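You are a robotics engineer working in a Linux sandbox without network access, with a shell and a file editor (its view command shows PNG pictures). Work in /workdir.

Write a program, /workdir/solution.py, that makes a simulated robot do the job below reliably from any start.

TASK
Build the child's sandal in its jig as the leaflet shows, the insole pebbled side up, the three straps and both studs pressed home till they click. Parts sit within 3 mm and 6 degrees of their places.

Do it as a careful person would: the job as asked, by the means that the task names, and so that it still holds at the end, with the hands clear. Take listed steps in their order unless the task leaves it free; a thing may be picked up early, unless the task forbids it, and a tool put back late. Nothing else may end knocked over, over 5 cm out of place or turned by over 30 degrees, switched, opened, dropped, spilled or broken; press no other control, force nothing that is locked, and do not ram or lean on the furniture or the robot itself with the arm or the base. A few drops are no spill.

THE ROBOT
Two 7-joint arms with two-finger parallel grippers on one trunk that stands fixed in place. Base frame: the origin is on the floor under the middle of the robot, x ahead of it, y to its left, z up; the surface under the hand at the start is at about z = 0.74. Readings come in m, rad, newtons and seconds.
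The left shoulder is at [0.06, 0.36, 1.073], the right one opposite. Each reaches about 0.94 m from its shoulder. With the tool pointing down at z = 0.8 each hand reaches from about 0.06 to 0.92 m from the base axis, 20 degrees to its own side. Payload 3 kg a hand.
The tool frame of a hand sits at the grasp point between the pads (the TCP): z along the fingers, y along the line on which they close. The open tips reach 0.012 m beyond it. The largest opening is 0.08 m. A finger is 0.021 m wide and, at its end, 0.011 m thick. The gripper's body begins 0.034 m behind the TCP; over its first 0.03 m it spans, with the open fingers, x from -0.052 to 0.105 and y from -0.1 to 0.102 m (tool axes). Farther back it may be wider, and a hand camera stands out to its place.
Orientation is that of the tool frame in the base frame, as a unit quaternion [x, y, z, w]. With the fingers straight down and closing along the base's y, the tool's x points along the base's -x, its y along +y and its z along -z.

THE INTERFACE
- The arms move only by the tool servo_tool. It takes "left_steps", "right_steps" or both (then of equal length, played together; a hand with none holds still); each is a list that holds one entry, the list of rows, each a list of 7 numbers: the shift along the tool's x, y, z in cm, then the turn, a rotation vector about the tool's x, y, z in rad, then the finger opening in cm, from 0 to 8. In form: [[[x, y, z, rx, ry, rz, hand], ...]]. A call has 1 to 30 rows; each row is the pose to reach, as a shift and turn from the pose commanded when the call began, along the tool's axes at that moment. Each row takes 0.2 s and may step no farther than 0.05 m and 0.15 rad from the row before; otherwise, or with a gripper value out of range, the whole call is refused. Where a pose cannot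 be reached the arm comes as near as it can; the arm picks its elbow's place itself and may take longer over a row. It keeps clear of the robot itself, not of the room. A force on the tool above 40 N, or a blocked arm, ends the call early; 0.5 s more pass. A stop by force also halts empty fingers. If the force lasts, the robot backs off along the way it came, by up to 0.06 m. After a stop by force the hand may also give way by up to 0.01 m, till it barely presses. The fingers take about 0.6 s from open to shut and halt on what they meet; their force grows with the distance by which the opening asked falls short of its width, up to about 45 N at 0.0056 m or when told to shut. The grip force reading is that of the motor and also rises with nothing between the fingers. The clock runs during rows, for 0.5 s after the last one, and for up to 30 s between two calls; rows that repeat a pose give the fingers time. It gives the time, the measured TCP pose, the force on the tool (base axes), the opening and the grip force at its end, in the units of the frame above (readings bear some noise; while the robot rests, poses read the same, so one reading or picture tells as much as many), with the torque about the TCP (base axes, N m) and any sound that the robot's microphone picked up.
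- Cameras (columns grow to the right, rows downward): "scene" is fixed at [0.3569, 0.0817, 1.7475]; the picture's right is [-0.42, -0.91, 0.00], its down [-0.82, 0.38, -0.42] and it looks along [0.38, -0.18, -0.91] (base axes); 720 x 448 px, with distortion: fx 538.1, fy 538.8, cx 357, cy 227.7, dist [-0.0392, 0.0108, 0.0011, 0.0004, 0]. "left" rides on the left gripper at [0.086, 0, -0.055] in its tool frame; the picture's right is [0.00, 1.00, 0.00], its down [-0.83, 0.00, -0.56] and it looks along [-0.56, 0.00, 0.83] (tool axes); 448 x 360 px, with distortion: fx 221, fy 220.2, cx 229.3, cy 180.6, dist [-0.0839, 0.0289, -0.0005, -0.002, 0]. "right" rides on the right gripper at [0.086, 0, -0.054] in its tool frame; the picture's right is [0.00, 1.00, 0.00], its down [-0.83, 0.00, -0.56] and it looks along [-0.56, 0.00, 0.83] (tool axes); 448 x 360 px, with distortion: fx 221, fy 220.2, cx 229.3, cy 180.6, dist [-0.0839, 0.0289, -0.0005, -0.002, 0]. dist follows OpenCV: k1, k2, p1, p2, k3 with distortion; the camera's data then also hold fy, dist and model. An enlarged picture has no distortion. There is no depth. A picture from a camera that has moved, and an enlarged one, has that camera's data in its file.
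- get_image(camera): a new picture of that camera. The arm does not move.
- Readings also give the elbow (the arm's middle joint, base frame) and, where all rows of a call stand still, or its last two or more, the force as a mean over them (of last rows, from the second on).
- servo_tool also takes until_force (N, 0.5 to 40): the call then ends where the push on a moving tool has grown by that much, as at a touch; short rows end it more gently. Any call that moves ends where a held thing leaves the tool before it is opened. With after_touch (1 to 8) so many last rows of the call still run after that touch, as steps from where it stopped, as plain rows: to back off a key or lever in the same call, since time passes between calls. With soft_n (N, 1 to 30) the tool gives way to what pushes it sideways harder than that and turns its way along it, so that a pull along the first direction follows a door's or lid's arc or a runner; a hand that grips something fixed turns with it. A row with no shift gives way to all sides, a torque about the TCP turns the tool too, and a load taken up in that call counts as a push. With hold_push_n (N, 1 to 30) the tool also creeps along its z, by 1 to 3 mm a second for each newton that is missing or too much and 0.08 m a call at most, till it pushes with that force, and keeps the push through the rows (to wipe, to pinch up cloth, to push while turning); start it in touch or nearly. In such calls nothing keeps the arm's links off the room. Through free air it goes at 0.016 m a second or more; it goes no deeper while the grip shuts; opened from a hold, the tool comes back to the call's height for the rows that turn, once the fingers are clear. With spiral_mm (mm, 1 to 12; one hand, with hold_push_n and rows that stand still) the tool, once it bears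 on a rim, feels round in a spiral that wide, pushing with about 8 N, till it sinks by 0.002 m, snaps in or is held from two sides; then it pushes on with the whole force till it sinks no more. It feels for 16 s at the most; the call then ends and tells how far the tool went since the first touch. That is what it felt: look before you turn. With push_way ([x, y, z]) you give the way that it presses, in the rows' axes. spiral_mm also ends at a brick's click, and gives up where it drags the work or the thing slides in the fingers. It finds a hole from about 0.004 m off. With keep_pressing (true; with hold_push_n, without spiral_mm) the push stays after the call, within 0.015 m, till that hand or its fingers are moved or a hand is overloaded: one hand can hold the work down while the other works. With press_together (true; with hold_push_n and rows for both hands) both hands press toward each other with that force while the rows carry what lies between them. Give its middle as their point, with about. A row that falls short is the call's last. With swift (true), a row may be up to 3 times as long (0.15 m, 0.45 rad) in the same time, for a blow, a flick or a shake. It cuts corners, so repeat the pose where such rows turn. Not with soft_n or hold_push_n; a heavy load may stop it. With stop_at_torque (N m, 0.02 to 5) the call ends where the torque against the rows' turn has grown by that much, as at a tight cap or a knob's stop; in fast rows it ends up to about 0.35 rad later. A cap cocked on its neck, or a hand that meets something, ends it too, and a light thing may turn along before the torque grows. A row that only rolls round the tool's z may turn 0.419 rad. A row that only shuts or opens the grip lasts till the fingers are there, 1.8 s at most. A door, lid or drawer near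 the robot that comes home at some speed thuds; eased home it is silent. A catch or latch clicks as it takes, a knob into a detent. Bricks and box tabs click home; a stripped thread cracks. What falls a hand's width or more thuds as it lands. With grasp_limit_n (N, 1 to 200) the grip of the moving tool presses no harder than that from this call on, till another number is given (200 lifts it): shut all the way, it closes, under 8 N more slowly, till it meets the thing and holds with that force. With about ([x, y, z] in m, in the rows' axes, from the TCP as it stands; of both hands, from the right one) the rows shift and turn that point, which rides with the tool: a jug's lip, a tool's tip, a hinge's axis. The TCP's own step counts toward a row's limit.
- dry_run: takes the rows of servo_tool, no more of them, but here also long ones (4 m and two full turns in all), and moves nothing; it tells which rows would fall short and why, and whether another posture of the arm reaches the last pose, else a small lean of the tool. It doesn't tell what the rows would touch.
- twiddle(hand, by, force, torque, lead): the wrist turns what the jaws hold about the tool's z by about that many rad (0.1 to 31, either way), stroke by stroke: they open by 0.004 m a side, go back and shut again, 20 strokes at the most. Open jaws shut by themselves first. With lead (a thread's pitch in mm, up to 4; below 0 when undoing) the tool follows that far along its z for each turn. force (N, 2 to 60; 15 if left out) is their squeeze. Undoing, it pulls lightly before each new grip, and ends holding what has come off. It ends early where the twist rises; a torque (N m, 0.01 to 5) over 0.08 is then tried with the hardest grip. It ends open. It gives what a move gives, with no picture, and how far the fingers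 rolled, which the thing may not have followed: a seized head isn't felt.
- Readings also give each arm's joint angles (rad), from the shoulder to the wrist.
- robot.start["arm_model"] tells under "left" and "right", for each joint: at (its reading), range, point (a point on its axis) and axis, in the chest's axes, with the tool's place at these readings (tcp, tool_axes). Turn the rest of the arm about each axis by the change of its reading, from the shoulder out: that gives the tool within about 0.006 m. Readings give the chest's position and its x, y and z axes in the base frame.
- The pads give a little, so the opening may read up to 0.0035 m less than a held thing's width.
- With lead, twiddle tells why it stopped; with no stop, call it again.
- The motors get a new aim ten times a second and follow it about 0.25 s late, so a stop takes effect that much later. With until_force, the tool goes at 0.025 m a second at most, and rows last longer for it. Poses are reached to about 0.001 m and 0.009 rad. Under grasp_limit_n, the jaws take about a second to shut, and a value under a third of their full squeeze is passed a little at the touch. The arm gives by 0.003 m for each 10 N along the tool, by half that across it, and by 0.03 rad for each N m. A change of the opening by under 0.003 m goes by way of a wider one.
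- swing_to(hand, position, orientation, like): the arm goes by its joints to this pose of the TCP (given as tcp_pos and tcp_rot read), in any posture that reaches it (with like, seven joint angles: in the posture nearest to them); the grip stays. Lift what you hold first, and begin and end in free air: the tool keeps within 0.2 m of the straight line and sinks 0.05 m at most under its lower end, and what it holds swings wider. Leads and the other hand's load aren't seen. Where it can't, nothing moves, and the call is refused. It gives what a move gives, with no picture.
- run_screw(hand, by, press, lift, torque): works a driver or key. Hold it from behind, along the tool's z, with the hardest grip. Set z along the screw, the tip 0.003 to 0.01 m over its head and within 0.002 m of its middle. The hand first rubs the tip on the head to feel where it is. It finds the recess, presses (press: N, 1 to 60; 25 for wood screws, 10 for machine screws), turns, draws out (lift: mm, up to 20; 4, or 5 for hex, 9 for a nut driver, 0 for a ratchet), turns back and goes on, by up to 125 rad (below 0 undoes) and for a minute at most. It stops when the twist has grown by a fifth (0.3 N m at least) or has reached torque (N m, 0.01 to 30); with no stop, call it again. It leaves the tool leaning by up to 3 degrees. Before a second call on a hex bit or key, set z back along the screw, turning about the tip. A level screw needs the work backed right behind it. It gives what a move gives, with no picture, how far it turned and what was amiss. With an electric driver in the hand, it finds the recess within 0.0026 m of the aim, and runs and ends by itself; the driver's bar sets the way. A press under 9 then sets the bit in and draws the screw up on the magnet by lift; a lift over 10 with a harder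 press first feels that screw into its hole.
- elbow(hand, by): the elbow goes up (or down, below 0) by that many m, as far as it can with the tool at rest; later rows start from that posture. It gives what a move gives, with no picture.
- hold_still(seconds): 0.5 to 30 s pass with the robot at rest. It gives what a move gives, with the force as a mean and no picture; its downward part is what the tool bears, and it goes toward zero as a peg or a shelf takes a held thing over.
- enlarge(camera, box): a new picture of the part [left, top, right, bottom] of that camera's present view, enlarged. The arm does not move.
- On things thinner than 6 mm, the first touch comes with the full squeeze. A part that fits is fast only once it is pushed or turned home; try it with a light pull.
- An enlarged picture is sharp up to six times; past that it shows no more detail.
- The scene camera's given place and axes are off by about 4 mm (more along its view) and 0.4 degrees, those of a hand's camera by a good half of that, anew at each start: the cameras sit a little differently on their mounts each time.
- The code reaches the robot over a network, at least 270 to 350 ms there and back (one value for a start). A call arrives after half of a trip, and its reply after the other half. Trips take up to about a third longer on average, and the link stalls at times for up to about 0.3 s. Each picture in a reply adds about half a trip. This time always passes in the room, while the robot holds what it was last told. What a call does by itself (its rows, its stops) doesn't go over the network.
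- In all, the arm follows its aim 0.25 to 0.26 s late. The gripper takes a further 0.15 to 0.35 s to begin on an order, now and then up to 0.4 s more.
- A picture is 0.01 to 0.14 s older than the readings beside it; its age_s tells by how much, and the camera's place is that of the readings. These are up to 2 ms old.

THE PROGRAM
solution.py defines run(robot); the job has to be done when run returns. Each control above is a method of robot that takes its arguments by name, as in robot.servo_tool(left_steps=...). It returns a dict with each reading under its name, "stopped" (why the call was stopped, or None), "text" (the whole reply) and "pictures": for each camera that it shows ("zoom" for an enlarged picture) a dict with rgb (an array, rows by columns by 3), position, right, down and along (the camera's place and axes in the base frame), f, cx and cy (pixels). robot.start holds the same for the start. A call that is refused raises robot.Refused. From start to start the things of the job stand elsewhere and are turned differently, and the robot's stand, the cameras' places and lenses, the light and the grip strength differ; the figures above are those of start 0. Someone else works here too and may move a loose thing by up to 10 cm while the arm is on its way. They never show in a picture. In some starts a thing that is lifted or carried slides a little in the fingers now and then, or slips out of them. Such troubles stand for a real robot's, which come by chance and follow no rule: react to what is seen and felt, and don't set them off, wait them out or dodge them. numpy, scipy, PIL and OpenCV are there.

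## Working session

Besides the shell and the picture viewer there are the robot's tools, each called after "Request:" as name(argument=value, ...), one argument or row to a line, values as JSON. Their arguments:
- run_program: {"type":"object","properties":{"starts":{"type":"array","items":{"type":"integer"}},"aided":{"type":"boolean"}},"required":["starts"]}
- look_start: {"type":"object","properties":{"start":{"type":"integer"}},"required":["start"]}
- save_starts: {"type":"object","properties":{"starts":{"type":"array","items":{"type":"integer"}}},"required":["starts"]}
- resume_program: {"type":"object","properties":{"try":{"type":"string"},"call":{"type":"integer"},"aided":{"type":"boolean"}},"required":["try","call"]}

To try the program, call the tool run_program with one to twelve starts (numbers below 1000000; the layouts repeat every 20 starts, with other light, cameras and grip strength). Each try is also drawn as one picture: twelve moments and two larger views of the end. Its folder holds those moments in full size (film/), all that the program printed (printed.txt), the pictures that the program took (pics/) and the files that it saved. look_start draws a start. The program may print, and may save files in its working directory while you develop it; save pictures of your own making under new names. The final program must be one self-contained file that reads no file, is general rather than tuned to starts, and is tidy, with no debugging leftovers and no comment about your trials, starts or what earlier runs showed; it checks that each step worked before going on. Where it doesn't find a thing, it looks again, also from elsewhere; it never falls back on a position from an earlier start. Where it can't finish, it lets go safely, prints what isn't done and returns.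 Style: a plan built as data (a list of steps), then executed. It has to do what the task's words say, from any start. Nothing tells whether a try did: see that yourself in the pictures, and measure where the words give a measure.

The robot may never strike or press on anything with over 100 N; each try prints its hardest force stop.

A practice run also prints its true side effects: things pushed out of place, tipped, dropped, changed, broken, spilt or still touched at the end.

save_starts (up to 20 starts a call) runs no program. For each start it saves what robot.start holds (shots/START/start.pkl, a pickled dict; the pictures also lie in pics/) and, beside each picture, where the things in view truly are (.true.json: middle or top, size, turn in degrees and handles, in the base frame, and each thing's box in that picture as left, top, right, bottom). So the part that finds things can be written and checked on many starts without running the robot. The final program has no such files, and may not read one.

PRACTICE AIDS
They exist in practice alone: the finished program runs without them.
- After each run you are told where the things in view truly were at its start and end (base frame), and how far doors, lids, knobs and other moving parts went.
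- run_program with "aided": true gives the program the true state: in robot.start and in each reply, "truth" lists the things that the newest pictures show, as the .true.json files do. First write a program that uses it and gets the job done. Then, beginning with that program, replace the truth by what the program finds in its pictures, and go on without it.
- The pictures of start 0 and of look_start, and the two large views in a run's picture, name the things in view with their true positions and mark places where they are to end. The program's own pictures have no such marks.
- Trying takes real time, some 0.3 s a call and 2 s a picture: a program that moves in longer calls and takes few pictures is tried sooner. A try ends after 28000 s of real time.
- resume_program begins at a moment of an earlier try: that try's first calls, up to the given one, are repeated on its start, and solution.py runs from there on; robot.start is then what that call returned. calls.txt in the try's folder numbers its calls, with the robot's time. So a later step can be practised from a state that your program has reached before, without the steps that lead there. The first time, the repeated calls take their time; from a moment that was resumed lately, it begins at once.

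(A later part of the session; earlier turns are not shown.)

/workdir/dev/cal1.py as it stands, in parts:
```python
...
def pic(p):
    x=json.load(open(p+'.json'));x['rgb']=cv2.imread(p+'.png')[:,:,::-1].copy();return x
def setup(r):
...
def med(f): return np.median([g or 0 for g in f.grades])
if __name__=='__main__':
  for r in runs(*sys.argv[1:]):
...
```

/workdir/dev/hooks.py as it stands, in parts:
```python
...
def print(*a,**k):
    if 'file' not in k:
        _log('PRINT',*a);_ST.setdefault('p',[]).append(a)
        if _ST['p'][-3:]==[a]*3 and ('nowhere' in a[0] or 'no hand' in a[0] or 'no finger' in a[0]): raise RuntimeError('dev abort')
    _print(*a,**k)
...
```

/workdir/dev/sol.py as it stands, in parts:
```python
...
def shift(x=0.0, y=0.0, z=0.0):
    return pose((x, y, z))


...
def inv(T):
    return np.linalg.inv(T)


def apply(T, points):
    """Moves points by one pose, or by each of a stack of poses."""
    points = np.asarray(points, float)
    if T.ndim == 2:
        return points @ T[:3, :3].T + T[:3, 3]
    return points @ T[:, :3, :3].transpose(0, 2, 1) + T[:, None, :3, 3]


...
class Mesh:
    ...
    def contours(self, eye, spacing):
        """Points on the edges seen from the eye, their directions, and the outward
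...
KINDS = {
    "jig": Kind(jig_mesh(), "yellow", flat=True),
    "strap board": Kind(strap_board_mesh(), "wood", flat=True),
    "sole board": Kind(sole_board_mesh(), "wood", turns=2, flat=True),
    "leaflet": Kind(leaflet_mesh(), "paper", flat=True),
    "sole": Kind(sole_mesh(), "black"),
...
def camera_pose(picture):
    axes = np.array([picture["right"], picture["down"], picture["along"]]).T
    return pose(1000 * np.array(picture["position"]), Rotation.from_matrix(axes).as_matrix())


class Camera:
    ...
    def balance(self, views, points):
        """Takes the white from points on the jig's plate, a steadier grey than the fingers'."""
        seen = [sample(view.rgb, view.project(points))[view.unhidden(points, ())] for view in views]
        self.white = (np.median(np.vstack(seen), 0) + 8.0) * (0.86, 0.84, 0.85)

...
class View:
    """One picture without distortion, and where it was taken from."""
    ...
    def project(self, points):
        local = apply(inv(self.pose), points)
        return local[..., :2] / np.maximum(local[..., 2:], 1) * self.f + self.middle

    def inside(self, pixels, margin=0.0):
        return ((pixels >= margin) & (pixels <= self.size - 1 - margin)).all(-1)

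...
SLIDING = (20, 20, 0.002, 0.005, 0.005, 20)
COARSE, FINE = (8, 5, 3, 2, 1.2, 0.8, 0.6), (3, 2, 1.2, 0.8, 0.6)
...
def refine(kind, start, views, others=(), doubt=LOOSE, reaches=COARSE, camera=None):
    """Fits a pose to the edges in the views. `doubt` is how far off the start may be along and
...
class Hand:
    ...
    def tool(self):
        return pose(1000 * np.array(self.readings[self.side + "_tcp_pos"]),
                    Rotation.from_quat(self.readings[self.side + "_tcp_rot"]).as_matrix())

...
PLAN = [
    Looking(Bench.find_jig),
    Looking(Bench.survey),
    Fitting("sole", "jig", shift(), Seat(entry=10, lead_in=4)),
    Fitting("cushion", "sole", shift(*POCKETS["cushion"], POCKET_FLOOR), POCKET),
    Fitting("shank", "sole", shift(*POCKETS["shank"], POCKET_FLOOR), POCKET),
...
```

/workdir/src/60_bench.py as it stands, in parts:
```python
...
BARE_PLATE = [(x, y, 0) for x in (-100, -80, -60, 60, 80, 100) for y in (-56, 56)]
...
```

```bash
cd /workdir && cat src/50_planning.py
```

```text
# ---------------------------------------------------------------- room for the hand

# Boxes (low corner, high corner, spacing of test points) in the tool frame. For a finger, y
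# counts outward from the face of its pad.
TIP = 12.0
FINGER = (((-9, 0, -6), (9, 13, TIP), 3.5), ((-11, 7, -15), (11, 20, -6), 5),
          ((-11, 11, -34), (11, 25.5, -15), 6))
BODY = (((-22, -102, -60), (22, 102, -34), 9), ((-32, -102, -145), (32, 102, -60), 13),
        ((-52, -17, -82), (-29, 17, -45), 9), ((60, -15, -90), (109, 15, -50), 9),
        ((-18, 44, -34), (18, 80, -25), 9), ((-18, -80, -34), (18, -44, -25), 9),
        ((-55, -55, -260), (55, 55, -100), 30))


def skin(boxes):
    """Points on the faces of boxes, but for those that face the wrist."""
    points = []
    for low, high, spacing in boxes:
        ticks = [np.linspace(a, b, int((b - a) / spacing) + 2) for a, b in zip(low, high)]
        grid = np.stack(np.meshgrid(*ticks), -1).reshape(-1, 3)
        points.append(grid[(grid[:, :2] == low[:2]).any(1) | (grid == high).any(1)])
    return np.vstack(points)


FINGER_SKIN, BODY_SKIN = skin(FINGER), skin(BODY)


def finger_points(width, gap):
    """Points of the room that the fingers sweep as they close by gap each on that width."""
    one = FINGER_SKIN + np.outer(width / 2 + gap * (FINGER_SKIN[:, 1] > 5), Y)
    return np.vstack([one, one * (1, -1, 1)])


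def fits_in_hand(points, width, spare=0):
    """Whether points in the tool frame stay out of the hand when the pads are that far apart."""
    folded = np.c_[points[:, 0], np.abs(points[:, 1]) - width / 2 - 2, points[:, 2]]
    return not any(((p > np.subtract(low, room)) & (p < np.add(high, room))).all(1).any()
                   for p, boxes, room in ((folded, FINGER, spare), (points, BODY, 3 + 3 * spare))
                   for low, high, _ in boxes)


def way_out(kind, at, tool, width, upward=Z):
    """The move that takes open fingers clear of a part: upward, or backward if they would catch."""
    cloud = apply(inv(tool) @ at, kind.mesh.cloud)
    if all(fits_in_hand(cloud - rise * upward @ tool[:3, :3], width) for rise in range(3, 40, 3)):
        return pose(12 * upward)
    return pose(-25 * tool[:3, 2])


class Relief:
    """A height map of the bench with some (mesh, pose) things on it, in 1 mm cells. `snags` are
    tool poses at which a grasp failed although the map showed room for it."""
    CORNER, SIZE = np.array([150, -750]), np.array([1100, 1500])

    def __init__(self, things, snags):
        heights = np.full(self.SIZE, TABLE, np.float32)
        tris = np.vstack([np.zeros((0, 3, 3))] + [apply(at, m.points)[m.faces] for m, at in things])
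        tris = tris[np.argsort(tris[..., 2].max(1))]
        cells = np.rint(tris[..., :2] - self.CORNER).astype(np.int32)[..., ::-1].copy()
        for corners, top in zip(cells, tris[..., 2].max(1).tolist()):
            cv2.fillConvexPoly(heights, corners, top)
        self.maps, self.snags = {0: heights}, snags

    def grown(self, margin):
        if margin not in self.maps:
            disc = cv2.getStructuringElement(cv2.MORPH_ELLIPSE if margin < 8 else cv2.MORPH_RECT,
                                             (2 * margin + 1,) * 2)
            self.maps[margin] = cv2.dilate(self.maps[0], disc)
        return self.maps[margin]

    def headroom(self, poses, points, margin):
        """For each pose, how far the points stay above all that lies within margin of them."""
        room = [np.zeros(0)]
        for first in range(0, len(poses), 500):
            world = apply(poses[first:first + 500], points)
            cells = np.clip(world[..., :2] - self.CORNER + 0.5, 0, self.SIZE - 1).astype(int)
            room.append((world[..., 2] - self.grown(margin)[cells[..., 0], cells[..., 1]]).min(1))
        return np.concatenate(room)


# ---------------------------------------------------------------- grasps

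@dataclass
class Grasp:
    """A tool pose in a thing's own frame, the width between the pads, their skew against the
    thing's faces, how poor a hold it is, how awkward it is for setting the thing in, and how
    much the width may change as the thing turns between the pads."""
    tool: np.ndarray
    width: float
    skew: float = 0.0
    cost: float = 0.0
    awkward: float = 0.0
    slack: float = 0.0

    def holds(self, opening):
        return max(self.width - 4.5 - self.slack, 0.8) < opening < self.width + 2.5 + self.slack


LEANS, HALF_ROUND = range(-50, 51, 10), range(-90, 91, 10)
ALL_ROUND, FINELY_ROUND = range(-180, 180, 10), range(-180, 180, 5)
ACROSS_X, ACROSS_Y, ACROSS_Z = [turn(Z, 90)], [np.eye(4)], [turn(X, 90)]
EITHER_WAY = [np.eye(4), turn(Z, 180)]


def pinches(point, frames, width, bites, leans=LEANS, skews=(0,), cost=0.0, awkward=0.0):
    """Grasps round a point. The pads close along the y of a frame, and the hand leans about that
    line or is skewed out of square. `bites` maps how far the tips go past the point to a cost."""
    grasps = []
    for frame, bite, lean, skew in itertools.product(frames, bites, leans, skews):
        anchor = (-4.5 * np.clip(np.sin(np.radians(2 * lean)) * 1.5, -1, 1), 0,
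                  TIP - bite - width / 2 * abs(np.sin(np.radians(skew))))
        tool = pose(point) @ frame @ DOWN @ turn(Y, lean) @ turn(X, skew) @ inv(pose(anchor))
        grasps.append(Grasp(tool, width, skew, cost + bites[bite] + abs(skew) / 2.5, awkward))
    return grasps


def insert_grasps(frames, width, **options):
    bites = {5.5: 0, 3.3: 1, 0.6: 3}
    return pinches((0, 0, INSERT / 2), frames, width, bites, HALF_ROUND, **options)


def face_grasps(rim, leans=(0,)):
    """For an insert that stands on its edge: by its two faces, near the top."""
    return pinches((0, rim - 4, INSERT / 2), [turn(X, -90)], INSERT, {4: 0, 1: 2}, leans,
                   cost=2, awkward=30)


def arch_grasps(name):
    """By the edges of the band at or beside its crown, or by one leg."""
    height, width = POST_FOOT[name] - 4.5, BAND_WIDTH[name]
    crown = pinches((0, 0, height), ACROSS_X, width, {11: 0, 7: 2}, skews=(0, 6, -6, 12, -12))
    beside = [pinches((0, y, height - y * y / 110), ACROSS_X, width, {10: 0, 6: 2}, cost=abs(y) / 4,
                      awkward=10 * (abs(y) > 10)) for y in (-18, -8, 8, 18)]
    legs = [pinches((0, HALF_SPAN[name], z), EITHER_WAY, 3.6, {5: 0, 0: 1}, range(70, 300, 10),
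                    cost=3) for z in (0, -5)]
    return sum(beside + legs, crown)


def stud_grasps(width):
    return [*pinches((0, 0, 4.5), ACROSS_Y, width, {6: 0, 3.7: 0.3, 2: 1.3, 1: 2}, FINELY_ROUND),
            *pinches((0, 0, 6), ACROSS_Z, 13, {4: 0}, (0,), cost=4, awkward=30)]


GRASPS = {
    "sole": pinches((-18, 3.95, 9), EITHER_WAY, 58.3, {6: 0, 1: 2}),
    "insole": [*pinches((-18, 3.95, 3.6), EITHER_WAY, 50.3, {5.2: 0, 2.9: 1, 0.3: 3}),
               *pinches((-52, 1, 3.6), EITHER_WAY, 48.7, {2.9: 1, 0.3: 3}, range(140, 221, 20))],
    "cushion": [*insert_grasps(ACROSS_X, 30, skews=(0, 5, -5, 8, -8)),
                *insert_grasps(ACROSS_Y, 46, cost=0.5)],
    "shank": [*insert_grasps(ACROSS_Y, 16), *insert_grasps(ACROSS_X, 56, cost=1.5),
              *face_grasps(8, LEANS)],
    "ring": [*insert_grasps(ACROSS_Y, 31.1), *face_grasps(15.5)],
    "core": [*insert_grasps(ACROSS_Y, 17), *face_grasps(8.5)],
    "toe strap": arch_grasps("toe strap"),
    "instep strap": arch_grasps("instep strap"),
    "heel strap": [*pinches((0, 0, 24), EITHER_WAY, 65.8, {9: 0}, ALL_ROUND),
                   *pinches((3, 0, 30), EITHER_WAY, 65.8, {4: 1.5}, ALL_ROUND),
                   *pinches((0, 0, 0), EITHER_WAY, 65.8, {6: 2}, ALL_ROUND, awkward=30),
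                   *pinches((-46.7, 0, 38.6), ACROSS_X, 3.8, {5: 2}, ALL_ROUND, awkward=30),
                   *pinches((-46.7, 0, 38.6), [turn(X, 90)], 16.1, {5: 2}, ALL_ROUND, awkward=30),
                   *(grasp for y in (31, -31) for z, awkward in ((24, 3), (0, 30)) for grasp in
                     pinches((0, y, z), EITHER_WAY, 3.8, {9: 2}, ALL_ROUND, awkward=awkward))],
    "pink stud": stud_grasps(19),
    "yellow stud": stud_grasps(22),
}
GRASPS = {name: [g for g in grasps
                 if fits_in_hand(apply(inv(g.tool), KINDS[name].mesh.cloud), g.width)]
          for name, grasps in GRASPS.items()}
PICK_GAP, TIGHT_GAPS = 4.0, (4.0, 2.0, 1.2)
LONG_PARTS = ("sole", "insole")


def rough_grasps(name, at):
    """Grasps good enough to lift a thing out of a tight spot: wherever pads that come from above
    would meet it on two opposite sides."""
    mesh, grasps = KINDS[name].mesh, []
    for yaw, lean, skew in itertools.product(range(0, 180, 10), range(-45, 46, 15), (0, 15, -15)):
        frame = pose(apply(at, mesh.centre)) @ turn(Z, yaw) @ DOWN @ turn(Y, lean) @ turn(X, skew)
        frame = inv(at) @ frame
        cloud = apply(inv(frame), mesh.cloud)
        for x in np.linspace(-1, 1, 9) * min(0.45 * np.ptp(cloud[:, 0]), 50):
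            strip = cloud[np.abs(cloud[:, 0] - x) < 9]
            low, high = strip[:, 1].min(initial=99), strip[:, 1].max(initial=-99)
            inner = strip[np.abs(strip[:, 0] - x) < 7]
            sides = [inner[np.abs(inner[:, 1] - y) < 0.6] for y in (low, high)]
            if high - low > 76 or not all(map(len, sides)):
                continue
            first, second = (np.array([side[:, 0].mean(), side[:, 2].min()]) for side in sides)
            askew = np.linalg.norm(first - second) / (high - low)
            for bite, cost in ((6.5, 0), (4, 1), (2, 3)) if askew < 0.6 else ():
                tool = shift(x, (low + high) / 2, max(first[1], second[1]) + bite - TIP)
                if fits_in_hand(cloud[:600] - tool[:3, 3], high - low):
                    cost += 6 * askew + (abs(first[0] - x) + abs(second[0] - x)) / 5 + abs(x) / 12
                    grasps += [Grasp(frame @ tool @ spin, np.ceil(high - low), cost=cost, slack=5)
                               for spin in EITHER_WAY]
    return grasps


def slanting_grasps(at, grasps):
    """Pinches of a thin wall, swung out of square. The thing turns as the pads close on it."""
    slanting = []
    for grasp, (by, width) in itertools.product(grasps, ((15, 9), (-15, 9), (33, 16), (-33, 16))):
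        if grasp.width < 5:
            tool = at @ grasp.tool
            tool = inv(at) @ nudge(tool, np.r_[0, 0, 0, np.radians(by) * Z], apply(tool, 6 * Z))
            slanting.append(Grasp(tool, width, cost=grasp.cost + width, slack=width - 4))
    return slanting


class Access:
    """How well each hand can hold a thing at one pose: `cost` by hand, twin and grasp, and `lift`,
    how far above that pose the fingers must let go. More lift than `proud` rules a grasp out.
    `best` is the cost with the best twin; `flush` is the same with no lift at all."""

    def __init__(self, hands, relief, grasps, poses, gap, proud=0.0):
        self.poses = poses
        self.tools = poses[:, None] @ np.array([g.tool for g in grasps])
        tilt = angle(self.tools[..., :3, 2], -Z)
        cost = (tilt / 25) ** 2 + [g.cost / 2 for g in grasps]
        cost[tilt >= (62 if gap >= 0 else 72)] = np.inf
        for snag in relief.snags:
            turned = np.linalg.norm(rotvec((inv(snag) @ self.tools).reshape(-1, 4, 4)), axis=1)
            near = np.linalg.norm((self.tools - snag)[..., :3, 3], axis=-1) < 25
            cost += 6 * near * np.exp(-(turned.reshape(cost.shape) / 0.45) ** 2)
        self.lift = np.zeros(cost.shape)
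        widths = np.array([g.width for g in grasps])
        margin = max(0, int(gap / 2))
        for width in np.unique(widths):
            live, fingers = np.isfinite(cost) & (widths == width), finger_points(width, gap)
            room = relief.headroom(self.tools[live], fingers, margin)
            self.lift[live] = np.maximum(0.4 - room, 0)
            live &= self.lift <= proud + 0.01
            tight = -relief.headroom(self.tools[live], fingers, 5) - self.lift[live]
            cost[live] += np.clip(tight, 0, 3) / 3
        live = np.isfinite(cost) & (self.lift <= proud + 0.01)
        body = relief.headroom(self.tools[live], BODY_SKIN, 3 if 0 < gap < PICK_GAP else 7)
        self.lift[live] = np.maximum(self.lift[live], (1.5 if 0 < gap < PICK_GAP else 3) - body)
        cost += self.lift / 8 + np.maximum(self.lift - 11, 0)
        cost[self.lift > proud + 0.01] = np.inf
        live = self.clear = np.isfinite(cost)
        self.cost = np.array([cost] * len(hands))
        for number, hand in enumerate(hands):
            if live.any():
                self.cost[number][live] += hand.arm.solve(self.tools[live])[1]

    @property
    def best(self):
        return self.cost.min(1)

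    @property
    def flush(self):
        return np.where(self.lift > 0.01, np.inf, self.cost).min(1)


@dataclass
class Carry:
    """One pick and one put. The grasp is in the frame of the thing as it was found, and `goal` is
    the look-alike of the asked pose that suits the arm. The fingers open by `gap` on each side.
    With an `onward` carry, the goal is in the air and the other hand takes the thing from there."""
    hand: Hand
    grasp: Grasp
    goal: np.ndarray
    final: bool
    gap: float = PICK_GAP
    onward: "Carry" = None


def join(hands, grasps, at, pick, put, final):
    """The best carry from one Access to another."""
    hand, grasp = np.unravel_index(np.argmin(pick.best + put.best), pick.best.shape)
    first, second = pick.cost[hand, :, grasp].argmin(), put.cost[hand, :, grasp].argmin()
    twin = inv(at) @ pick.poses[first]
    return Carry(hands[hand], replace(grasps[grasp], tool=twin @ grasps[grasp].tool),
                 put.poses[second] @ inv(twin), final)


def shortlist(costs, cheapest, others):
    """Flat indices of the cheapest few of the finite costs, and of a spread of the others."""
    order = np.argsort(costs, axis=None)[:np.isfinite(costs).sum()]
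    return sorted({*order[:cheapest], *order[::len(order) // others + 1]})


REGRASP_COST, HANDOVER_COST, DROP = 5.0, 6.0, 9.0
STANDOFF = shift(z=-100)


def hands_apart(first, second):
    """Whether two hands can come up to these grasps of one thing, and back off, and not touch."""
    for one, other in ((first, second), (second, first)):
        points = np.vstack([BODY_SKIN, finger_points(one.width, PICK_GAP)])
        for own, theirs in ((0, 0), (20, 0), (0, 20), (50, 0), (0, 50)):
            relative = shift(z=theirs) @ inv(other.tool) @ one.tool @ shift(z=-own)
            if not fits_in_hand(apply(relative, points), other.width + 4, 4):
                return False
    return True


def meeting(relief, kind, holders, spot):
    """The cost and pose of the best way for two (hand, grasp) to hold a thing above a spot."""
    left, right = (grasp.tool[:3, 2] for _, grasp in sorted(holders, key=lambda h: h[0].side))
    across = aligned(right - left, Y) @ pose(-kind.mesh.centre)
    poses = np.array([pose(spot + height * Z) @ turn(Z, yaw) @ turn(Y, roll) @ across
                      for height in (110, 170) for yaw in (-25, 0, 25)
                      for roll in range(0, 360, 20)])
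    cost = (poses[:, 2, 3] - spot[2]) / 100
    for hand, grasp in holders:
        tools = poses @ grasp.tool
        tilt = angle(tools[:, :3, 2], -Z)
        live = np.isfinite(cost) & (tilt < 105) & (relief.headroom(tools, BODY_SKIN[::3], 18) > 25)
        cost[~live] = np.inf
        if live.any():
            near, strain = hand.arm.solve(tools[live])
            back, more = hand.arm.solve(tools[live] @ STANDOFF)
            smooth = np.abs(near - back).max(1) < 0.7
            cost[live] += np.where(smooth, (strain + more + tilt[live] / 45) / 2, np.inf)
    return cost.min(), poses[cost.argmin()]


def plan_handover(hands, relief, name, at, pick, put, spot):
    """The cost and first carry of the best way to the goal by way of both hands."""
    kind, grasps, pairs = KINDS[name], GRASPS[name], []
    for giver, taker in ((0, 1), (1, 0)):
        for a, b, twin in itertools.product(shortlist(pick.cost[giver], 10, 24),
                                            shortlist(put.cost[taker], 10, 14), kind.twins()):
            (_, first), (facing, second) = divmod(a, len(grasps)), divmod(b, len(grasps))
            onward = Carry(hands[taker], replace(grasps[second], tool=twin @ grasps[second].tool),
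                           put.poses[facing] @ inv(twin), True)
            grasp = replace(grasps[first], tool=inv(at) @ pick.tools.reshape(-1, 4, 4)[a])
            cost = pick.cost[giver].flat[a] + put.cost[taker].flat[b]
            pairs.append((cost, hands[giver], grasp, onward))
    pairs.sort(key=lambda pair: pair[0])
    clear = (pair for pair in pairs if hands_apart(pair[2], pair[3].grasp))
    best = np.inf, None
    for tried, (cost, hand, grasp, onward) in enumerate(itertools.islice(clear, 60)):
        if cost > best[0] or best[1] and tried > 20:
            break
        more, goal = meeting(relief, kind, [(hand, grasp), (onward.hand, onward.grasp)], spot)
        if cost + more < best[0]:
            best = cost + more, Carry(hand, grasp, goal, False, onward=onward)
    return best


def plan_carry(hands, relief, name, at, goal, proud, resting_poses, middle):
    """The first carry on the best way to the goal: straight there, by way of resting poses, or
    from hand to hand above the middle of the bench."""
    kind, grasps, twins = KINDS[name], GRASPS[name], KINDS[name].twins()
    rolled = turn(Z, 0 if kind.turns else np.degrees(np.arctan2(at[2, 1], at[2, 0])))
    pick = Access(hands, relief, grasps, at @ rolled @ twins, PICK_GAP)
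    put = Access(hands, relief, grasps, goal @ twins, 0, proud)
    put.cost += [grasp.awkward for grasp in grasps]
    ways = [((pick.best + put.best).min(), join(hands, grasps, at, pick, put, True))]
    if ways[0][0] > REGRASP_COST + 2 and np.isfinite(pick.best.min() + put.best.min()):
        stops = [Access(hands, relief, grasps, rest @ twins, PICK_GAP, DROP)
                 for rest in resting_poses()]
        for stop in stops:
            stop.cost += stop.lift / 2
        arrive = np.reshape([stop.best for stop in stops], (-1, put.best.size))
        leave = np.reshape([stop.flush for stop in stops], (-1, put.best.size))
        onward = (leave + put.best.ravel()).min(1)
        for _ in range(2):
            onward = np.minimum(onward, [((arrive + row).min(1) + onward).min() + REGRASP_COST
                                         for row in leave])
        total = (arrive + pick.best.ravel()).min(1) + REGRASP_COST + onward
        if stops:
            ways.append((total.min(), join(hands, grasps, at, pick, stops[total.argmin()], False)))
        if kind.mesh.radius > 35:
            cost, carry = plan_handover(hands, relief, name, at, pick, put, middle)
            ways.append((cost + HANDOVER_COST, carry))
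    cost, carry = min(ways, key=lambda way: way[0])
    return carry if np.isfinite(cost) else None


def plan_removal(hands, relief, name, at, spots):
    """The best carry that takes a thing to one of the spots, and levels it on the way if it can."""
    kind = KINDS[name]
    grasps = [replace(grasp, tool=twin @ grasp.tool, cost=grasp.cost - 2)
              for twin in kind.twins(step=30) for grasp in GRASPS[name]]
    grasps += slanting_grasps(at, grasps) + rough_grasps(name, at)
    righting = rotvec(aligned(at[:3, 2] * (np.sign(at[2, 2]) if kind.flips else 1), Z))
    tilt, rests, slants = np.degrees(np.linalg.norm(righting)), [], []
    corrections = (0, 35, 55, 70) if kind.mesh.radius < 35 else (0, 45 * (tilt < 55))
    for by in np.unique(np.minimum(corrections, tilt)):
        attitude = turn(unit(righting), by) @ pose(rotation=at[:3, :3])
        rests += rest_at(kind, relief, spots, attitude, 45 if name in LONG_PARTS else 360)
        slants += [tilt - by] * (len(rests) - len(slants))
    for gap in TIGHT_GAPS if rests else ():
        costs = Access(hands, relief, grasps, at[None], gap).best.min(0)
        some = [grasps[k] for k in shortlist(costs, 30, 120)]
        if some:
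            pick = Access(hands, relief, some, at[None], gap)
            put = Access(hands, relief, some, np.array(rests), PICK_GAP, DROP)
            put.cost += put.lift / 2 + np.clip(np.array(slants)[:, None] - 20, 0, 90) / 4
            if np.isfinite((pick.best + put.best).min()):
                return replace(join(hands, some, at, pick, put, False), gap=gap)
    return None


def rest_at(kind, relief, spots, attitude, swing=360):
    """Poses in which a thing stands on one of the spots in that attitude, facing various ways."""
    poses = np.array([pose(spot) @ turn(Z, yaw) @ attitude @ pose(-kind.mesh.centre)
                      for spot in spots for yaw in range(0, swing, 45)]).reshape(-1, 4, 4)
    poses[:, 2, 3] -= relief.headroom(poses, np.vstack([kind.mesh.points, kind.mesh.cloud]), 0)
    return list(poses)
```

```bash
cd /workdir && sed -n 60,271p src/20_shapes.py
```

```text
            hidden[near] = ((a > 0) & (b > 0) & (c > 0) & (a + b + c > beyond)).any(1)
        return hidden

    def contours(self, eye, spacing):
        """Points on the edges seen from the eye, their directions, and the outward
        direction at those on the outline of the coloured solids (zero at the others)."""
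        start, end = self.points[self.edges[:, 0]], self.points[self.edges[:, 1]]
        normals = self.normals[self.edges[:, 2:]]
        facing = np.einsum("nkd,nd->nk", normals, eye - start) > 0
        outline = facing[:, 0] != facing[:, 1]
        length = np.linalg.norm(end - start, axis=1) * (outline | self.sharp & facing.any(1))
        total = np.cumsum(length)
        marks = np.arange(spacing / 2, total[-1], spacing)
        edge = np.searchsorted(total, marks)
        along = unit(end - start)[edge]
        points = end[edge] - along * (total[edge] - marks)[:, None]
        outward = normals[edge].sum(1) * (outline & self.own_edge)[edge, None]
        seen = ~self.hides(eye, points)
        return points[seen], along[seen], outward[seen]


def circle(radius, count=32):
    a = (np.arange(count) + 0.5) * 2 * np.pi / count
    return radius * np.c_[np.cos(a), np.sin(a)]


def oblong(length, width, corner=0.0):
    signs = np.array([(1, 1), (-1, 1), (-1, -1), (1, -1)])
    centres = signs * (length / 2 - corner, width / 2 - corner)
    if not corner:
        return centres
    a = (np.arange(4)[:, None] + np.linspace(0, 1, 6)) * np.pi / 2
    return (centres[:, None] + corner * np.stack([np.cos(a), np.sin(a)], -1)).reshape(-1, 2)


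def widened(polygon, by):
    along = unit(np.roll(polygon, -1, 0) - polygon)
    normal = np.c_[along[:, 1], -along[:, 0]]
    mitre = normal + np.roll(normal, 1, 0)
    return polygon + by * mitre / np.sum(mitre * normal, 1, keepdims=True)


def stack(levels, endless=False):
    return [np.c_[polygon, np.full(len(polygon), z)] for polygon, z in levels], endless


def prism(polygon, bottom, top):
    return stack([(polygon, bottom), (polygon, top)])


def lathe(profile, endless=False):
    return stack([(circle(r), z) for r, z in profile], endless)


LAST_X = (-101.6, -97.7, -90.7, -81.7, -71.7, -59.8, -45.8, -33.9, -21.9, -10.0, 2.0,
          14.0, 25.9, 37.9, 49.8, 60.8, 71.7, 81.7, 89.7, 95.7, 100.6)
LAST_LEFT = (10.0, 16.4, 22.3, 26.2, 27.9, 28.9, 29.5, 30.5, 31.5, 32.9, 34.4, 36.1, 37.3,
             37.2, 36.9, 34.1, 30.4, 25.1, 19.3, 13.0, 4.3)
LAST_RIGHT = (-9.8, -16.2, -22.1, -26.0, -27.6, -27.9, -26.6, -25.6, -24.2, -25.0, -26.4,
              -30.3, -34.7, -38.2, -38.7, -38.5, -37.3, -34.1, -30.4, -25.5, -18.7)
LAST = np.vstack([(-104.0, 0.1), np.c_[LAST_X, LAST_RIGHT], (104.0, -7.5),
                  np.c_[LAST_X, LAST_LEFT][::-1]])
BED, RIM, INSERT, TAB, PLATE, BOARD = 16.0, 22.0, 8.0, 12.0, 12.0, 8.0
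POCKET_FLOOR = 7.7
POCKETS = {"ring": (-69.0, 0.1), "shank": (-16.0, 4.0), "cushion": (46.0, -1.0)}
SOCKETS = {"heel strap": (-60.0, 0.6), "instep strap": (14.0, 1.8), "toe strap": (54.1, -0.8)}
HALF_SPAN = {"heel strap": 31.0, "instep strap": 37.6, "toe strap": 40.25}
POST_FOOT = {"instep strap": 49.3, "toe strap": 33.5}
BAND_WIDTH = {"instep strap": 24.0, "toe strap": 21.0}


def fence(corners, profile):
    """A wall along some corners of the sole's outline; the profile is (outward, height)."""
    return np.stack([np.c_[widened(LAST, out)[corners], np.full(len(corners), z)]
                     for out, z in profile], 1), False


def sole_mesh():
    rim = ((0, BED), (0, RIM), (-1.6, RIM), (-3, BED))
    solids = [prism(LAST, 0, BED), fence(range(-7, 8), rim), fence(range(11, 34), rim)]
    socket = ((21.6, 10.4, 0), (21.6, 10.4, RIM), (18.5, 7.3, RIM), (15.5, 4.3, RIM - 2.5),
              (15.5, 4.3, 0))
    for (name, (x, y)), side in itertools.product(SOCKETS.items(), (1, -1)):
        at = (x, y + side * HALF_SPAN[name])
        solids.append(stack([(oblong(a, b) + at, z) for a, b, z in socket], endless=True))
    mouths = {"ring": circle(16.45), "shank": oblong(57.8, 17.7, 4.5),
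              "cushion": oblong(31.8, 47.8, 9.5)}
    return Mesh(solids, [prism(mouths[n] + POCKETS[n], BED - 0.1, BED) for n in POCKETS])


def jig_mesh():
    guide = ((10.15, 0), (10.15, 10), (3, 10), (0.6, 6), (0.6, 0))
    return Mesh([prism(widened(LAST, 0.45), -0.1, 0)],
                [prism(oblong(248.8, 138.8), -PLATE, -0.1),
                 fence(range(-4, 5), guide), fence(range(17, 28), guide)])


def tabs(name):
    steps = ((13, 1.8, -TAB), (15, 3.8, 1 - TAB), (15, 3.8, 0))
    return [stack([(oblong(a, b) + (0, side * HALF_SPAN[name]), z) for a, b, z in steps])
            for side in (1, -1)]


def band(line, thickness):
    """The two faces of a band that follows a line in a plane."""
    along = unit(np.gradient(line, axis=0))
    out = np.c_[along[:, 1], -along[:, 0]] * thickness / 2
    return line + out, line - out


def arch_mesh(name, upright, rise, flatness):
    a, half, foot = np.linspace(0, np.pi, 21), HALF_SPAN[name], POST_FOOT[name]
    arc = np.c_[half * np.sign(np.cos(a)) * np.abs(np.cos(a)) ** flatness,
                upright + rise * np.abs(np.sin(a)) ** flatness]
    outer, inner = band(np.vstack([(half, 0), arc, (-half, 0)]), 3.4)
    w = BAND_WIDTH[name] / 2
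    loops = [[(w, *o), (-w, *o), (-w, *i), (w, *i)] for o, i in zip(outer, inner)]
    post = lathe([(2.9, foot), (2.9, foot + 6.2), (2.1, foot + 7)])
    return Mesh([(loops, False), *tabs(name), prism(circle(7.9, 16), foot - 3, foot)], [post])


def heel_mesh():
    a, half = np.linspace(0, np.pi, 19), HALF_SPAN["heel strap"]
    outer, inner = band(np.c_[-10.2 - 36.5 * np.sin(a), half * np.cos(a)], 3.8)
    loops = [[(*o, z), (*o, z - 16.1), (*i, z - 16.1), (*i, z)]
             for o, i, z in zip(outer, inner, 36.4 + 10.3 * np.sin(a))]
    legs = [prism(oblong(20.4, 3.8) + (0, y), 0, 36.4) for y in (half, -half)]
    return Mesh([(loops, False), *legs, *tabs("heel strap")])


def stud_mesh(r):
    return Mesh([lathe([(0.1, 7.5), (3.2, 7.5), (3.2, 1.2), (4.4, 0), (r, 0), (r, 8.6),
                        (0.85 * r, 10.4), (0.55 * r, 12.2), (0.1, 13)])])


def strap_board_mesh():
    holders = [prism(oblong(28, 20) + (x, 50 + side * HALF_SPAN[name]), 0, 14)
               for name, x in (("heel strap", -60), ("instep strap", 30), ("toe strap", 112))
               for side in (1, -1)]
    pegs = [prism(circle(r, 8) + (118, y), 0, h) for y in (-36, -93) for r, h in ((7, 8), (3, 15))]
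    stands = [prism(oblong(a, b) + at, 0, h) for a, b, at, h in (
        (5, 14, (-105, 50), 44), (24, 24, (-105, -90), 7.5), (11, 11, (-115, -30), 7.5),
        (48, 9, (-25, -90), 7.5), (22, 38, (52, -85), 7.5))]
    return Mesh([prism(oblong(300, 250), -BOARD, 0)], holders + pegs + stands)


def sole_board_mesh():
    rails = [prism(oblong(10, 220) + (x, 0), 0, 10) for x in (-57, 54)]
    return Mesh([prism(oblong(260, 250), -BOARD, 0)], rails)


def leaflet_mesh():
    return Mesh([stack([(oblong(193 - 190 * t, 420) + (96.5 + 39 * t, 0), 265 * t)
                        for t in np.linspace(0, 1, 25)])])


def clutter_mesh():
    """Stands for whatever lies on the tables on either side, as seen from the jig."""
    return Mesh([prism(oblong(700, 400) + (0, y), 0, 45 - PLATE) for y in (-710, 710)])


def finger_mesh(opening):
    levels = ((9, 0, 14.3, 12), (9, 0, 14.3, -6), (9, 7, 15, -6.1), (11, 16, 25.5, -23),
              (11, 11, 25.5, -34))
    return Mesh([stack([(oblong(2 * w, b - a) + (0, side * (opening + a + b) / 2), z)
                        for w, a, b, z in levels]) for side in (1, -1)])


@dataclass
class Kind:
    """What a thing looks like. `turns` is its symmetry about its z: 1, 2, or 0 if round.
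    `flips` says it is the same upside down; `flat` that it only ever lies flat. `rim` is a second
    look by which to find it."""
    mesh: Mesh
    colour: str
    turns: int = 1
    flips: bool = False
    flat: bool = False
    rim: "Kind" = None

    def twins(self, step=15):
        """All the poses, in the thing's own frame, that look alike."""
        spins = [turn(Z, a) for a in range(0, 360, 360 // self.turns if self.turns else step)]
        flip = shift(z=INSERT) @ turn(X, 180)
        return np.array(spins + [s @ flip for s in spins if self.flips])


def grey_strap(mesh):
    """Other things are grey too, so on its side this is known by the bright line of its rim."""
    rim = copy.copy(mesh)
    rim.cloud = mesh.cloud[mesh.cloud[:, 0] > np.where(mesh.cloud[:, 2] < 0, 7.4, 10.3)]
    return Kind(mesh, "grey", turns=2, rim=Kind(rim, "ridge"))


KINDS = {
    "jig": Kind(jig_mesh(), "yellow", flat=True),
    "strap board": Kind(strap_board_mesh(), "wood", flat=True),
    "sole board": Kind(sole_board_mesh(), "wood", turns=2, flat=True),
    "leaflet": Kind(leaflet_mesh(), "paper", flat=True),
    "sole": Kind(sole_mesh(), "black"),
    "insole": Kind(Mesh([prism(widened(LAST, -3.85), 0, 6.8)]), "blue"),
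    "cushion": Kind(Mesh([prism(oblong(30, 46, 8.8), 0, INSERT)]), "green", turns=2, flips=True),
    "shank": Kind(Mesh([prism(oblong(56, 16, 4), 0, INSERT)]), "steel", turns=2, flips=True),
    "ring": Kind(Mesh([lathe([(15.55, 0), (15.55, INSERT), (10.2, INSERT), (9.25, INSERT - 1),
                              (9.25, 0)], endless=True)]), "orange", turns=0, flips=True),
    "core": Kind(Mesh([prism(circle(8.5), 0, INSERT)]), "purple", turns=0, flips=True),
    "toe strap": grey_strap(arch_mesh("toe strap", 14.1, 16.3, 1.09)),
    "instep strap": Kind(arch_mesh("instep strap", 12.0, 34.0, 1.0), "teal", turns=2),
    "heel strap": Kind(heel_mesh(), "red"),
    "pink stud": Kind(stud_mesh(9.5), "pink", turns=0),
    "yellow stud": Kind(stud_mesh(11.0), "yellow", turns=0),
}
```

```bash
cd /workdir && cat dev/load.py; sed -n 140,260p src/30_vision.py
```

```text
import glob,sys,pickle,time,types
sys.path.insert(0,'/workdir')
from mont import mont
from tab import truth
src=''.join(open(f).read() for f in sorted(glob.glob('/workdir/src/*.py')))
if open('/workdir/dev/sol.py').read()!=src: open('/workdir/dev/sol.py','w').write(src)
from sol import *
Builder.note=lambda s,*a:None
NAMES={'jig':'sandal jig','sole':'sandal sole','insole':'sandal insole','cushion':'ball cushion','ring':'heel ring','core':'heel core'}
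def toolof(s,h): return pose(1000*np.array(s[h+'_tcp_pos']),Rotation.from_quat(s[h+'_tcp_rot']).as_matrix())
def startviews(s):
    d=pickle.load(open(f'/workdir/shots/{s}/start.pkl','rb'));cams={};vs=[]
    for h in HANDS:
        cams[h]=Camera(d['pictures'][h],toolof(d,h),80);vs.append(View(cams[h],d['pictures'][h],toolof(d,h),80))
    return d,cams,vs
def draw(v,items,sc=1,gamma=.8):
    im=cv2.resize((255*(v.rgb[:,:,::-1]/255.)**gamma).astype(np.uint8),None,fx=sc,fy=sc,interpolation=cv2.INTER_CUBIC)
    for mesh,at in items:
        p=mesh.contours(apply(inv(at),v.eye),max(.3,3*abs(pixel_size(v,apply(at,mesh.centre)))/sc))[0]
        for u in (v.project(apply(at,p))+.5)*sc-.5:
            if np.abs(u).max()<5000: cv2.circle(im,tuple(np.round(u*8).astype(int).tolist()),5,(0,255,0),-1,cv2.LINE_AA,3)
    return im
def desc(name,at):
    m=KINDS[name].mesh;return f'{np.round(apply(at,m.centre),1)} yaw {np.degrees(np.arctan2(at[1,0],at[0,0])):.1f} tilt {angle(at[:3,2],Z):.1f}'

@dataclass
class Edges:
    """Points of a shape's edges, each with the line in one picture that it should lie on."""
    view: View
    points: np.ndarray
    targets: np.ndarray
    normals: np.ndarray
    found: np.ndarray
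    outline: np.ndarray
    share: float

    def misfit(self, at):
        """Distances from the lines, and their slopes for moves of the point and the camera."""
        view, world = self.view, apply(at, self.points)
        local = apply(inv(view.pose), world)
        error = np.sum((view.project(world) - self.targets) * self.normals, 1)
        slope = np.c_[self.normals, -np.sum(self.normals * local[:, :2], 1) / local[:, 2]]
        return (error * local[:, 2] / view.f, world, slope @ view.pose[:3, :3].T,
                -np.c_[slope, np.cross(local, slope)])


def pixel_size(view, point):
    return apply(inv(view.pose), point)[2] / view.f


def match_edges(view, kind, at, reach, others):
    """Looks across each visible edge of the shape, as far as reach, for an edge in the picture."""
    mesh = kind.mesh
    pixel = pixel_size(view, apply(at, mesh.centre))
    points, along, outward = mesh.contours(apply(inv(at), view.eye), max(mesh.radius / 45, pixel))
    wanted = outward.any(1) | (pixel < 1) | kind.flat
    keep = wanted.copy()
    keep[keep] = view.unhidden(apply(at, points[keep]), others)
    if pixel <= 0 or keep.sum() < 8:
        return None
    points, along, outward = points[keep], along[keep], outward[keep]
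    pixels, ahead, out = (view.project(apply(at, points + 0.1 * d)) for d in (0, along, outward))
    tangent = unit(ahead - pixels)
    normal = np.c_[tangent[:, 1], -tangent[:, 0]]
    normal *= np.where(np.sum((out - pixels) * normal, 1) < 0, -1, 1)[:, None]

    span = np.clip(reach / pixel, 1.5, 60)
    steps = np.arange(-span - 4, span + 4.1, 0.5)
    line = pixels[:, None] + normal[:, None] * steps[:, None]
    side = tangent[:, None] * min(1.5, 0.5 / pixel)
    profile = sum(sample(view.lab, line + k * side) for k in (-1, 0, 1)) / 3
    slope = 2 * np.linalg.norm(ndimage.gaussian_filter1d(profile, 1.4, 1, order=1), axis=2)
    leaves = -8 * ndimage.gaussian_filter1d(sample(view.mask(kind.colour), line), 3, 1, order=1)
    peak = (slope > np.roll(slope, 1, 1)) & (slope >= np.roll(slope, -1, 1))
    peak &= (np.abs(steps) <= span) & view.inside(line, 2) & (slope > 1.3)
    score = peak * np.minimum(slope, 8) * np.exp(-(steps / span) ** 2)
    score = score * (0.2 + np.clip(leaves, 0, 1) * outward.any(1)[:, None])
    best, rows = np.maximum(score.argmax(1), 1), np.arange(len(score))
    a, b, c = (slope[rows, best + k] for k in (-1, 0, 1))
    offset = steps[best] + np.clip(0.25 * (a - c) / np.minimum(a - 2 * b + c, -1e-6), -0.5, 0.5)
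    return Edges(view, points, pixels + normal * offset[:, None], normal, score.max(1) > 0,
                 outward.any(1), keep.sum() / wanted.sum())


@dataclass
class Fit:
    """A pose, and how well each picture bears it out (0 to 1, None where it is not seen)."""
    pose: np.ndarray
    grades: list

    @property
    def grade(self):
        grades = [g for g in self.grades if g is not None]
        if len(grades) < min(2, len(self.grades)):
            return sum(grades) / 3
        return (np.mean(grades) + min(grades)) / 2

    @property
    def level(self):
        return abs(self.pose[2, 2]) > 0.9999

    @property
    def merit(self):
        """The grade, with a bonus for lying level and right side up."""
        return self.grade + 0.04 * self.level + 0.02 * self.pose[2, 2]


LOOSE, LEVEL = (20, 20, 20, 30, 30, 30), (20, 20, 10, 0.005, 0.005, 20)
SLIDING = (20, 20, 0.002, 0.005, 0.005, 20)
COARSE, FINE = (8, 5, 3, 2, 1.2, 0.8, 0.6), (3, 2, 1.2, 0.8, 0.6)
MOUNT_DOUBT = np.array([2.5, 2.5, 2.5, 0.004, 0.004, 0.004])


def refine(kind, start, views, others=(), doubt=LOOSE, reaches=COARSE, camera=None):
    """Fits a pose to the edges in the views. `doubt` is how far off the start may be along and
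    about the base axes. With a camera, the error of its mount is fitted as well."""
    at, centre = start, kind.mesh.centre
    stiffness = np.r_[doubt[:3], np.radians(doubt[3:]), MOUNT_DOUBT] ** -2.0
    for reach in reaches:
        matches = [match_edges(view, kind, at, reach, others) for view in views]
        for _ in range(3):
            about = apply(at, centre)
            strayed = np.r_[about - apply(start, centre), rotvec(at @ inv(start)), np.zeros(6)]
            if camera:
                strayed[6:] = np.r_[camera.error[:3, 3], rotvec(camera.error)]
            normal, pull = np.diag(stiffness), stiffness * strayed
            for edges in filter(None, matches):
                error, world, slope, lens = edges.misfit(at)
                pixel = pixel_size(edges.view, about)
                jacobian = np.c_[slope, np.cross(world - about, slope),
                                 lens * (edges.view.camera is camera)]
                weight = edges.found / (1 + (error / max(reach / 3, pixel / 2)) ** 2)
                weight *= 40 / max(len(error), 80) / (0.1 ** 2 + (pixel / 3) ** 2)
                normal += jacobian.T @ (jacobian * weight[:, None])
                pull += jacobian.T @ (weight * error)
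            step = -np.linalg.solve(normal, pull)
            at = nudge(at, step[:6], about)
            if camera:
                camera.error = camera.error @ nudge(np.eye(4), step[6:], np.zeros(3))
    return Fit(at, [agreement(view, kind, at, others) for view in views])


def agreement(view, kind, at, others=()):
    """The share of the outline that lies on edges, times the share of the surface in colour.
    In its pocket the shank also has to shine, as the empty pocket has the same outline."""
```

```bash
cd /workdir/dev && export OMP_NUM_THREADS=1 OPENBLAS_NUM_THREADS=1 && cat > a126.py <<'E'
from cal1 import *
r='/workdir/runs/050_start126'
b,view,n=setup(r)
at=shift(615,15,752)
for h in (0,1):
    views=[view(2+10*h+k,h) for k in range(10)];cam=b.hands[h].camera
    f=refine(jig,at,views,(),SLIDING,(14,*COARSE,*FINE[2:]),cam);at=f.pose
    cam.balance(views,apply(at,BARE_PLATE));print(h,med(f),at[:3,3],cam.error[:3,3])
def V(n,h=1,op=80):
    p=pic(f'{r}/pics/{n:03d}_zoom');cam=b.hands[h].camera
    return View(cam,p,camera_pose(p)@inv(cam.stated_mount),op)
P={'jig':at}
for s in PLAN:
    if isinstance(s,Fitting): P[s.part]=P[s.base]@s.place
if __name__=='__main__':
  ims=[]
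  for n in (419,421,437,439,454,456,481,483,491):
    v=V(n);im=v.rgb.copy()
    print(n,v.tool[:3,3],v.tool[:3,0],v.tool[:3,2])
    for name in ('sole','toe strap','instep strap','heel strap','pink stud'):
        m=KINDS[name].mesh
        pts=m.contours(apply(inv(P[name]),v.eye),1.5)[0]
        for p in v.project(apply(P[name],pts)):
            if v.inside(p): im[int(p[1]),int(p[0])]=(255,255,0)
    c=np.zeros((360,448,3),np.uint8);c[:min(360,im.shape[0]),:min(448,im.shape[1])]=im[:360,:448];cv2.putText(c,str(n),(3,16),0,.55,(255,255,0),2);ims.append(c)
  cv2.imwrite('/workdir/pics/m126b.png',np.vstack([np.hstack(ims[i:i+3]) for i in (0,3,6)])[:,:,::-1])
E
python3 a126.py
```

```text
0 0.7224495078258193 [615.21  15.44 752.  ] [ 1.16 -0.73 -3.44]
1 0.7653474704634637 [615.    16.01 752.  ] [ 0.93 -1.82  0.5 ]
419 [570.8   17.56 924.54] [ 1. -0.  0.] [ 0.  0. -1.]
421 [534.85 -18.91 924.65] [ 0.   -1.   -0.01] [ 0.    0.01 -1.  ]
437 [668.65  13.91 845.36] [-1.    0.02 -0.  ] [ 0.  0. -1.]
439 [668.76  14.06 834.58] [-1.    0.02 -0.  ] [ 0.  0. -1.]
454 [660.76  27.25 914.14] [-0.5   0.87  0.  ] [-0.  0. -1.]
456 [668.31  -0.73 914.31] [-0. -1. -0.] [-0.  0. -1.]
481 [607.46 -97.33 951.7 ] [0.5  0.87 0.  ] [-0.  0. -1.]
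483 [ 501.8  -126.9   951.44] [-0.87  0.5   0.  ] [-0.  0. -1.]
491 [548.29  14.6  941.33] [-1. -0.  0.] [-0. -0. -1.]
```

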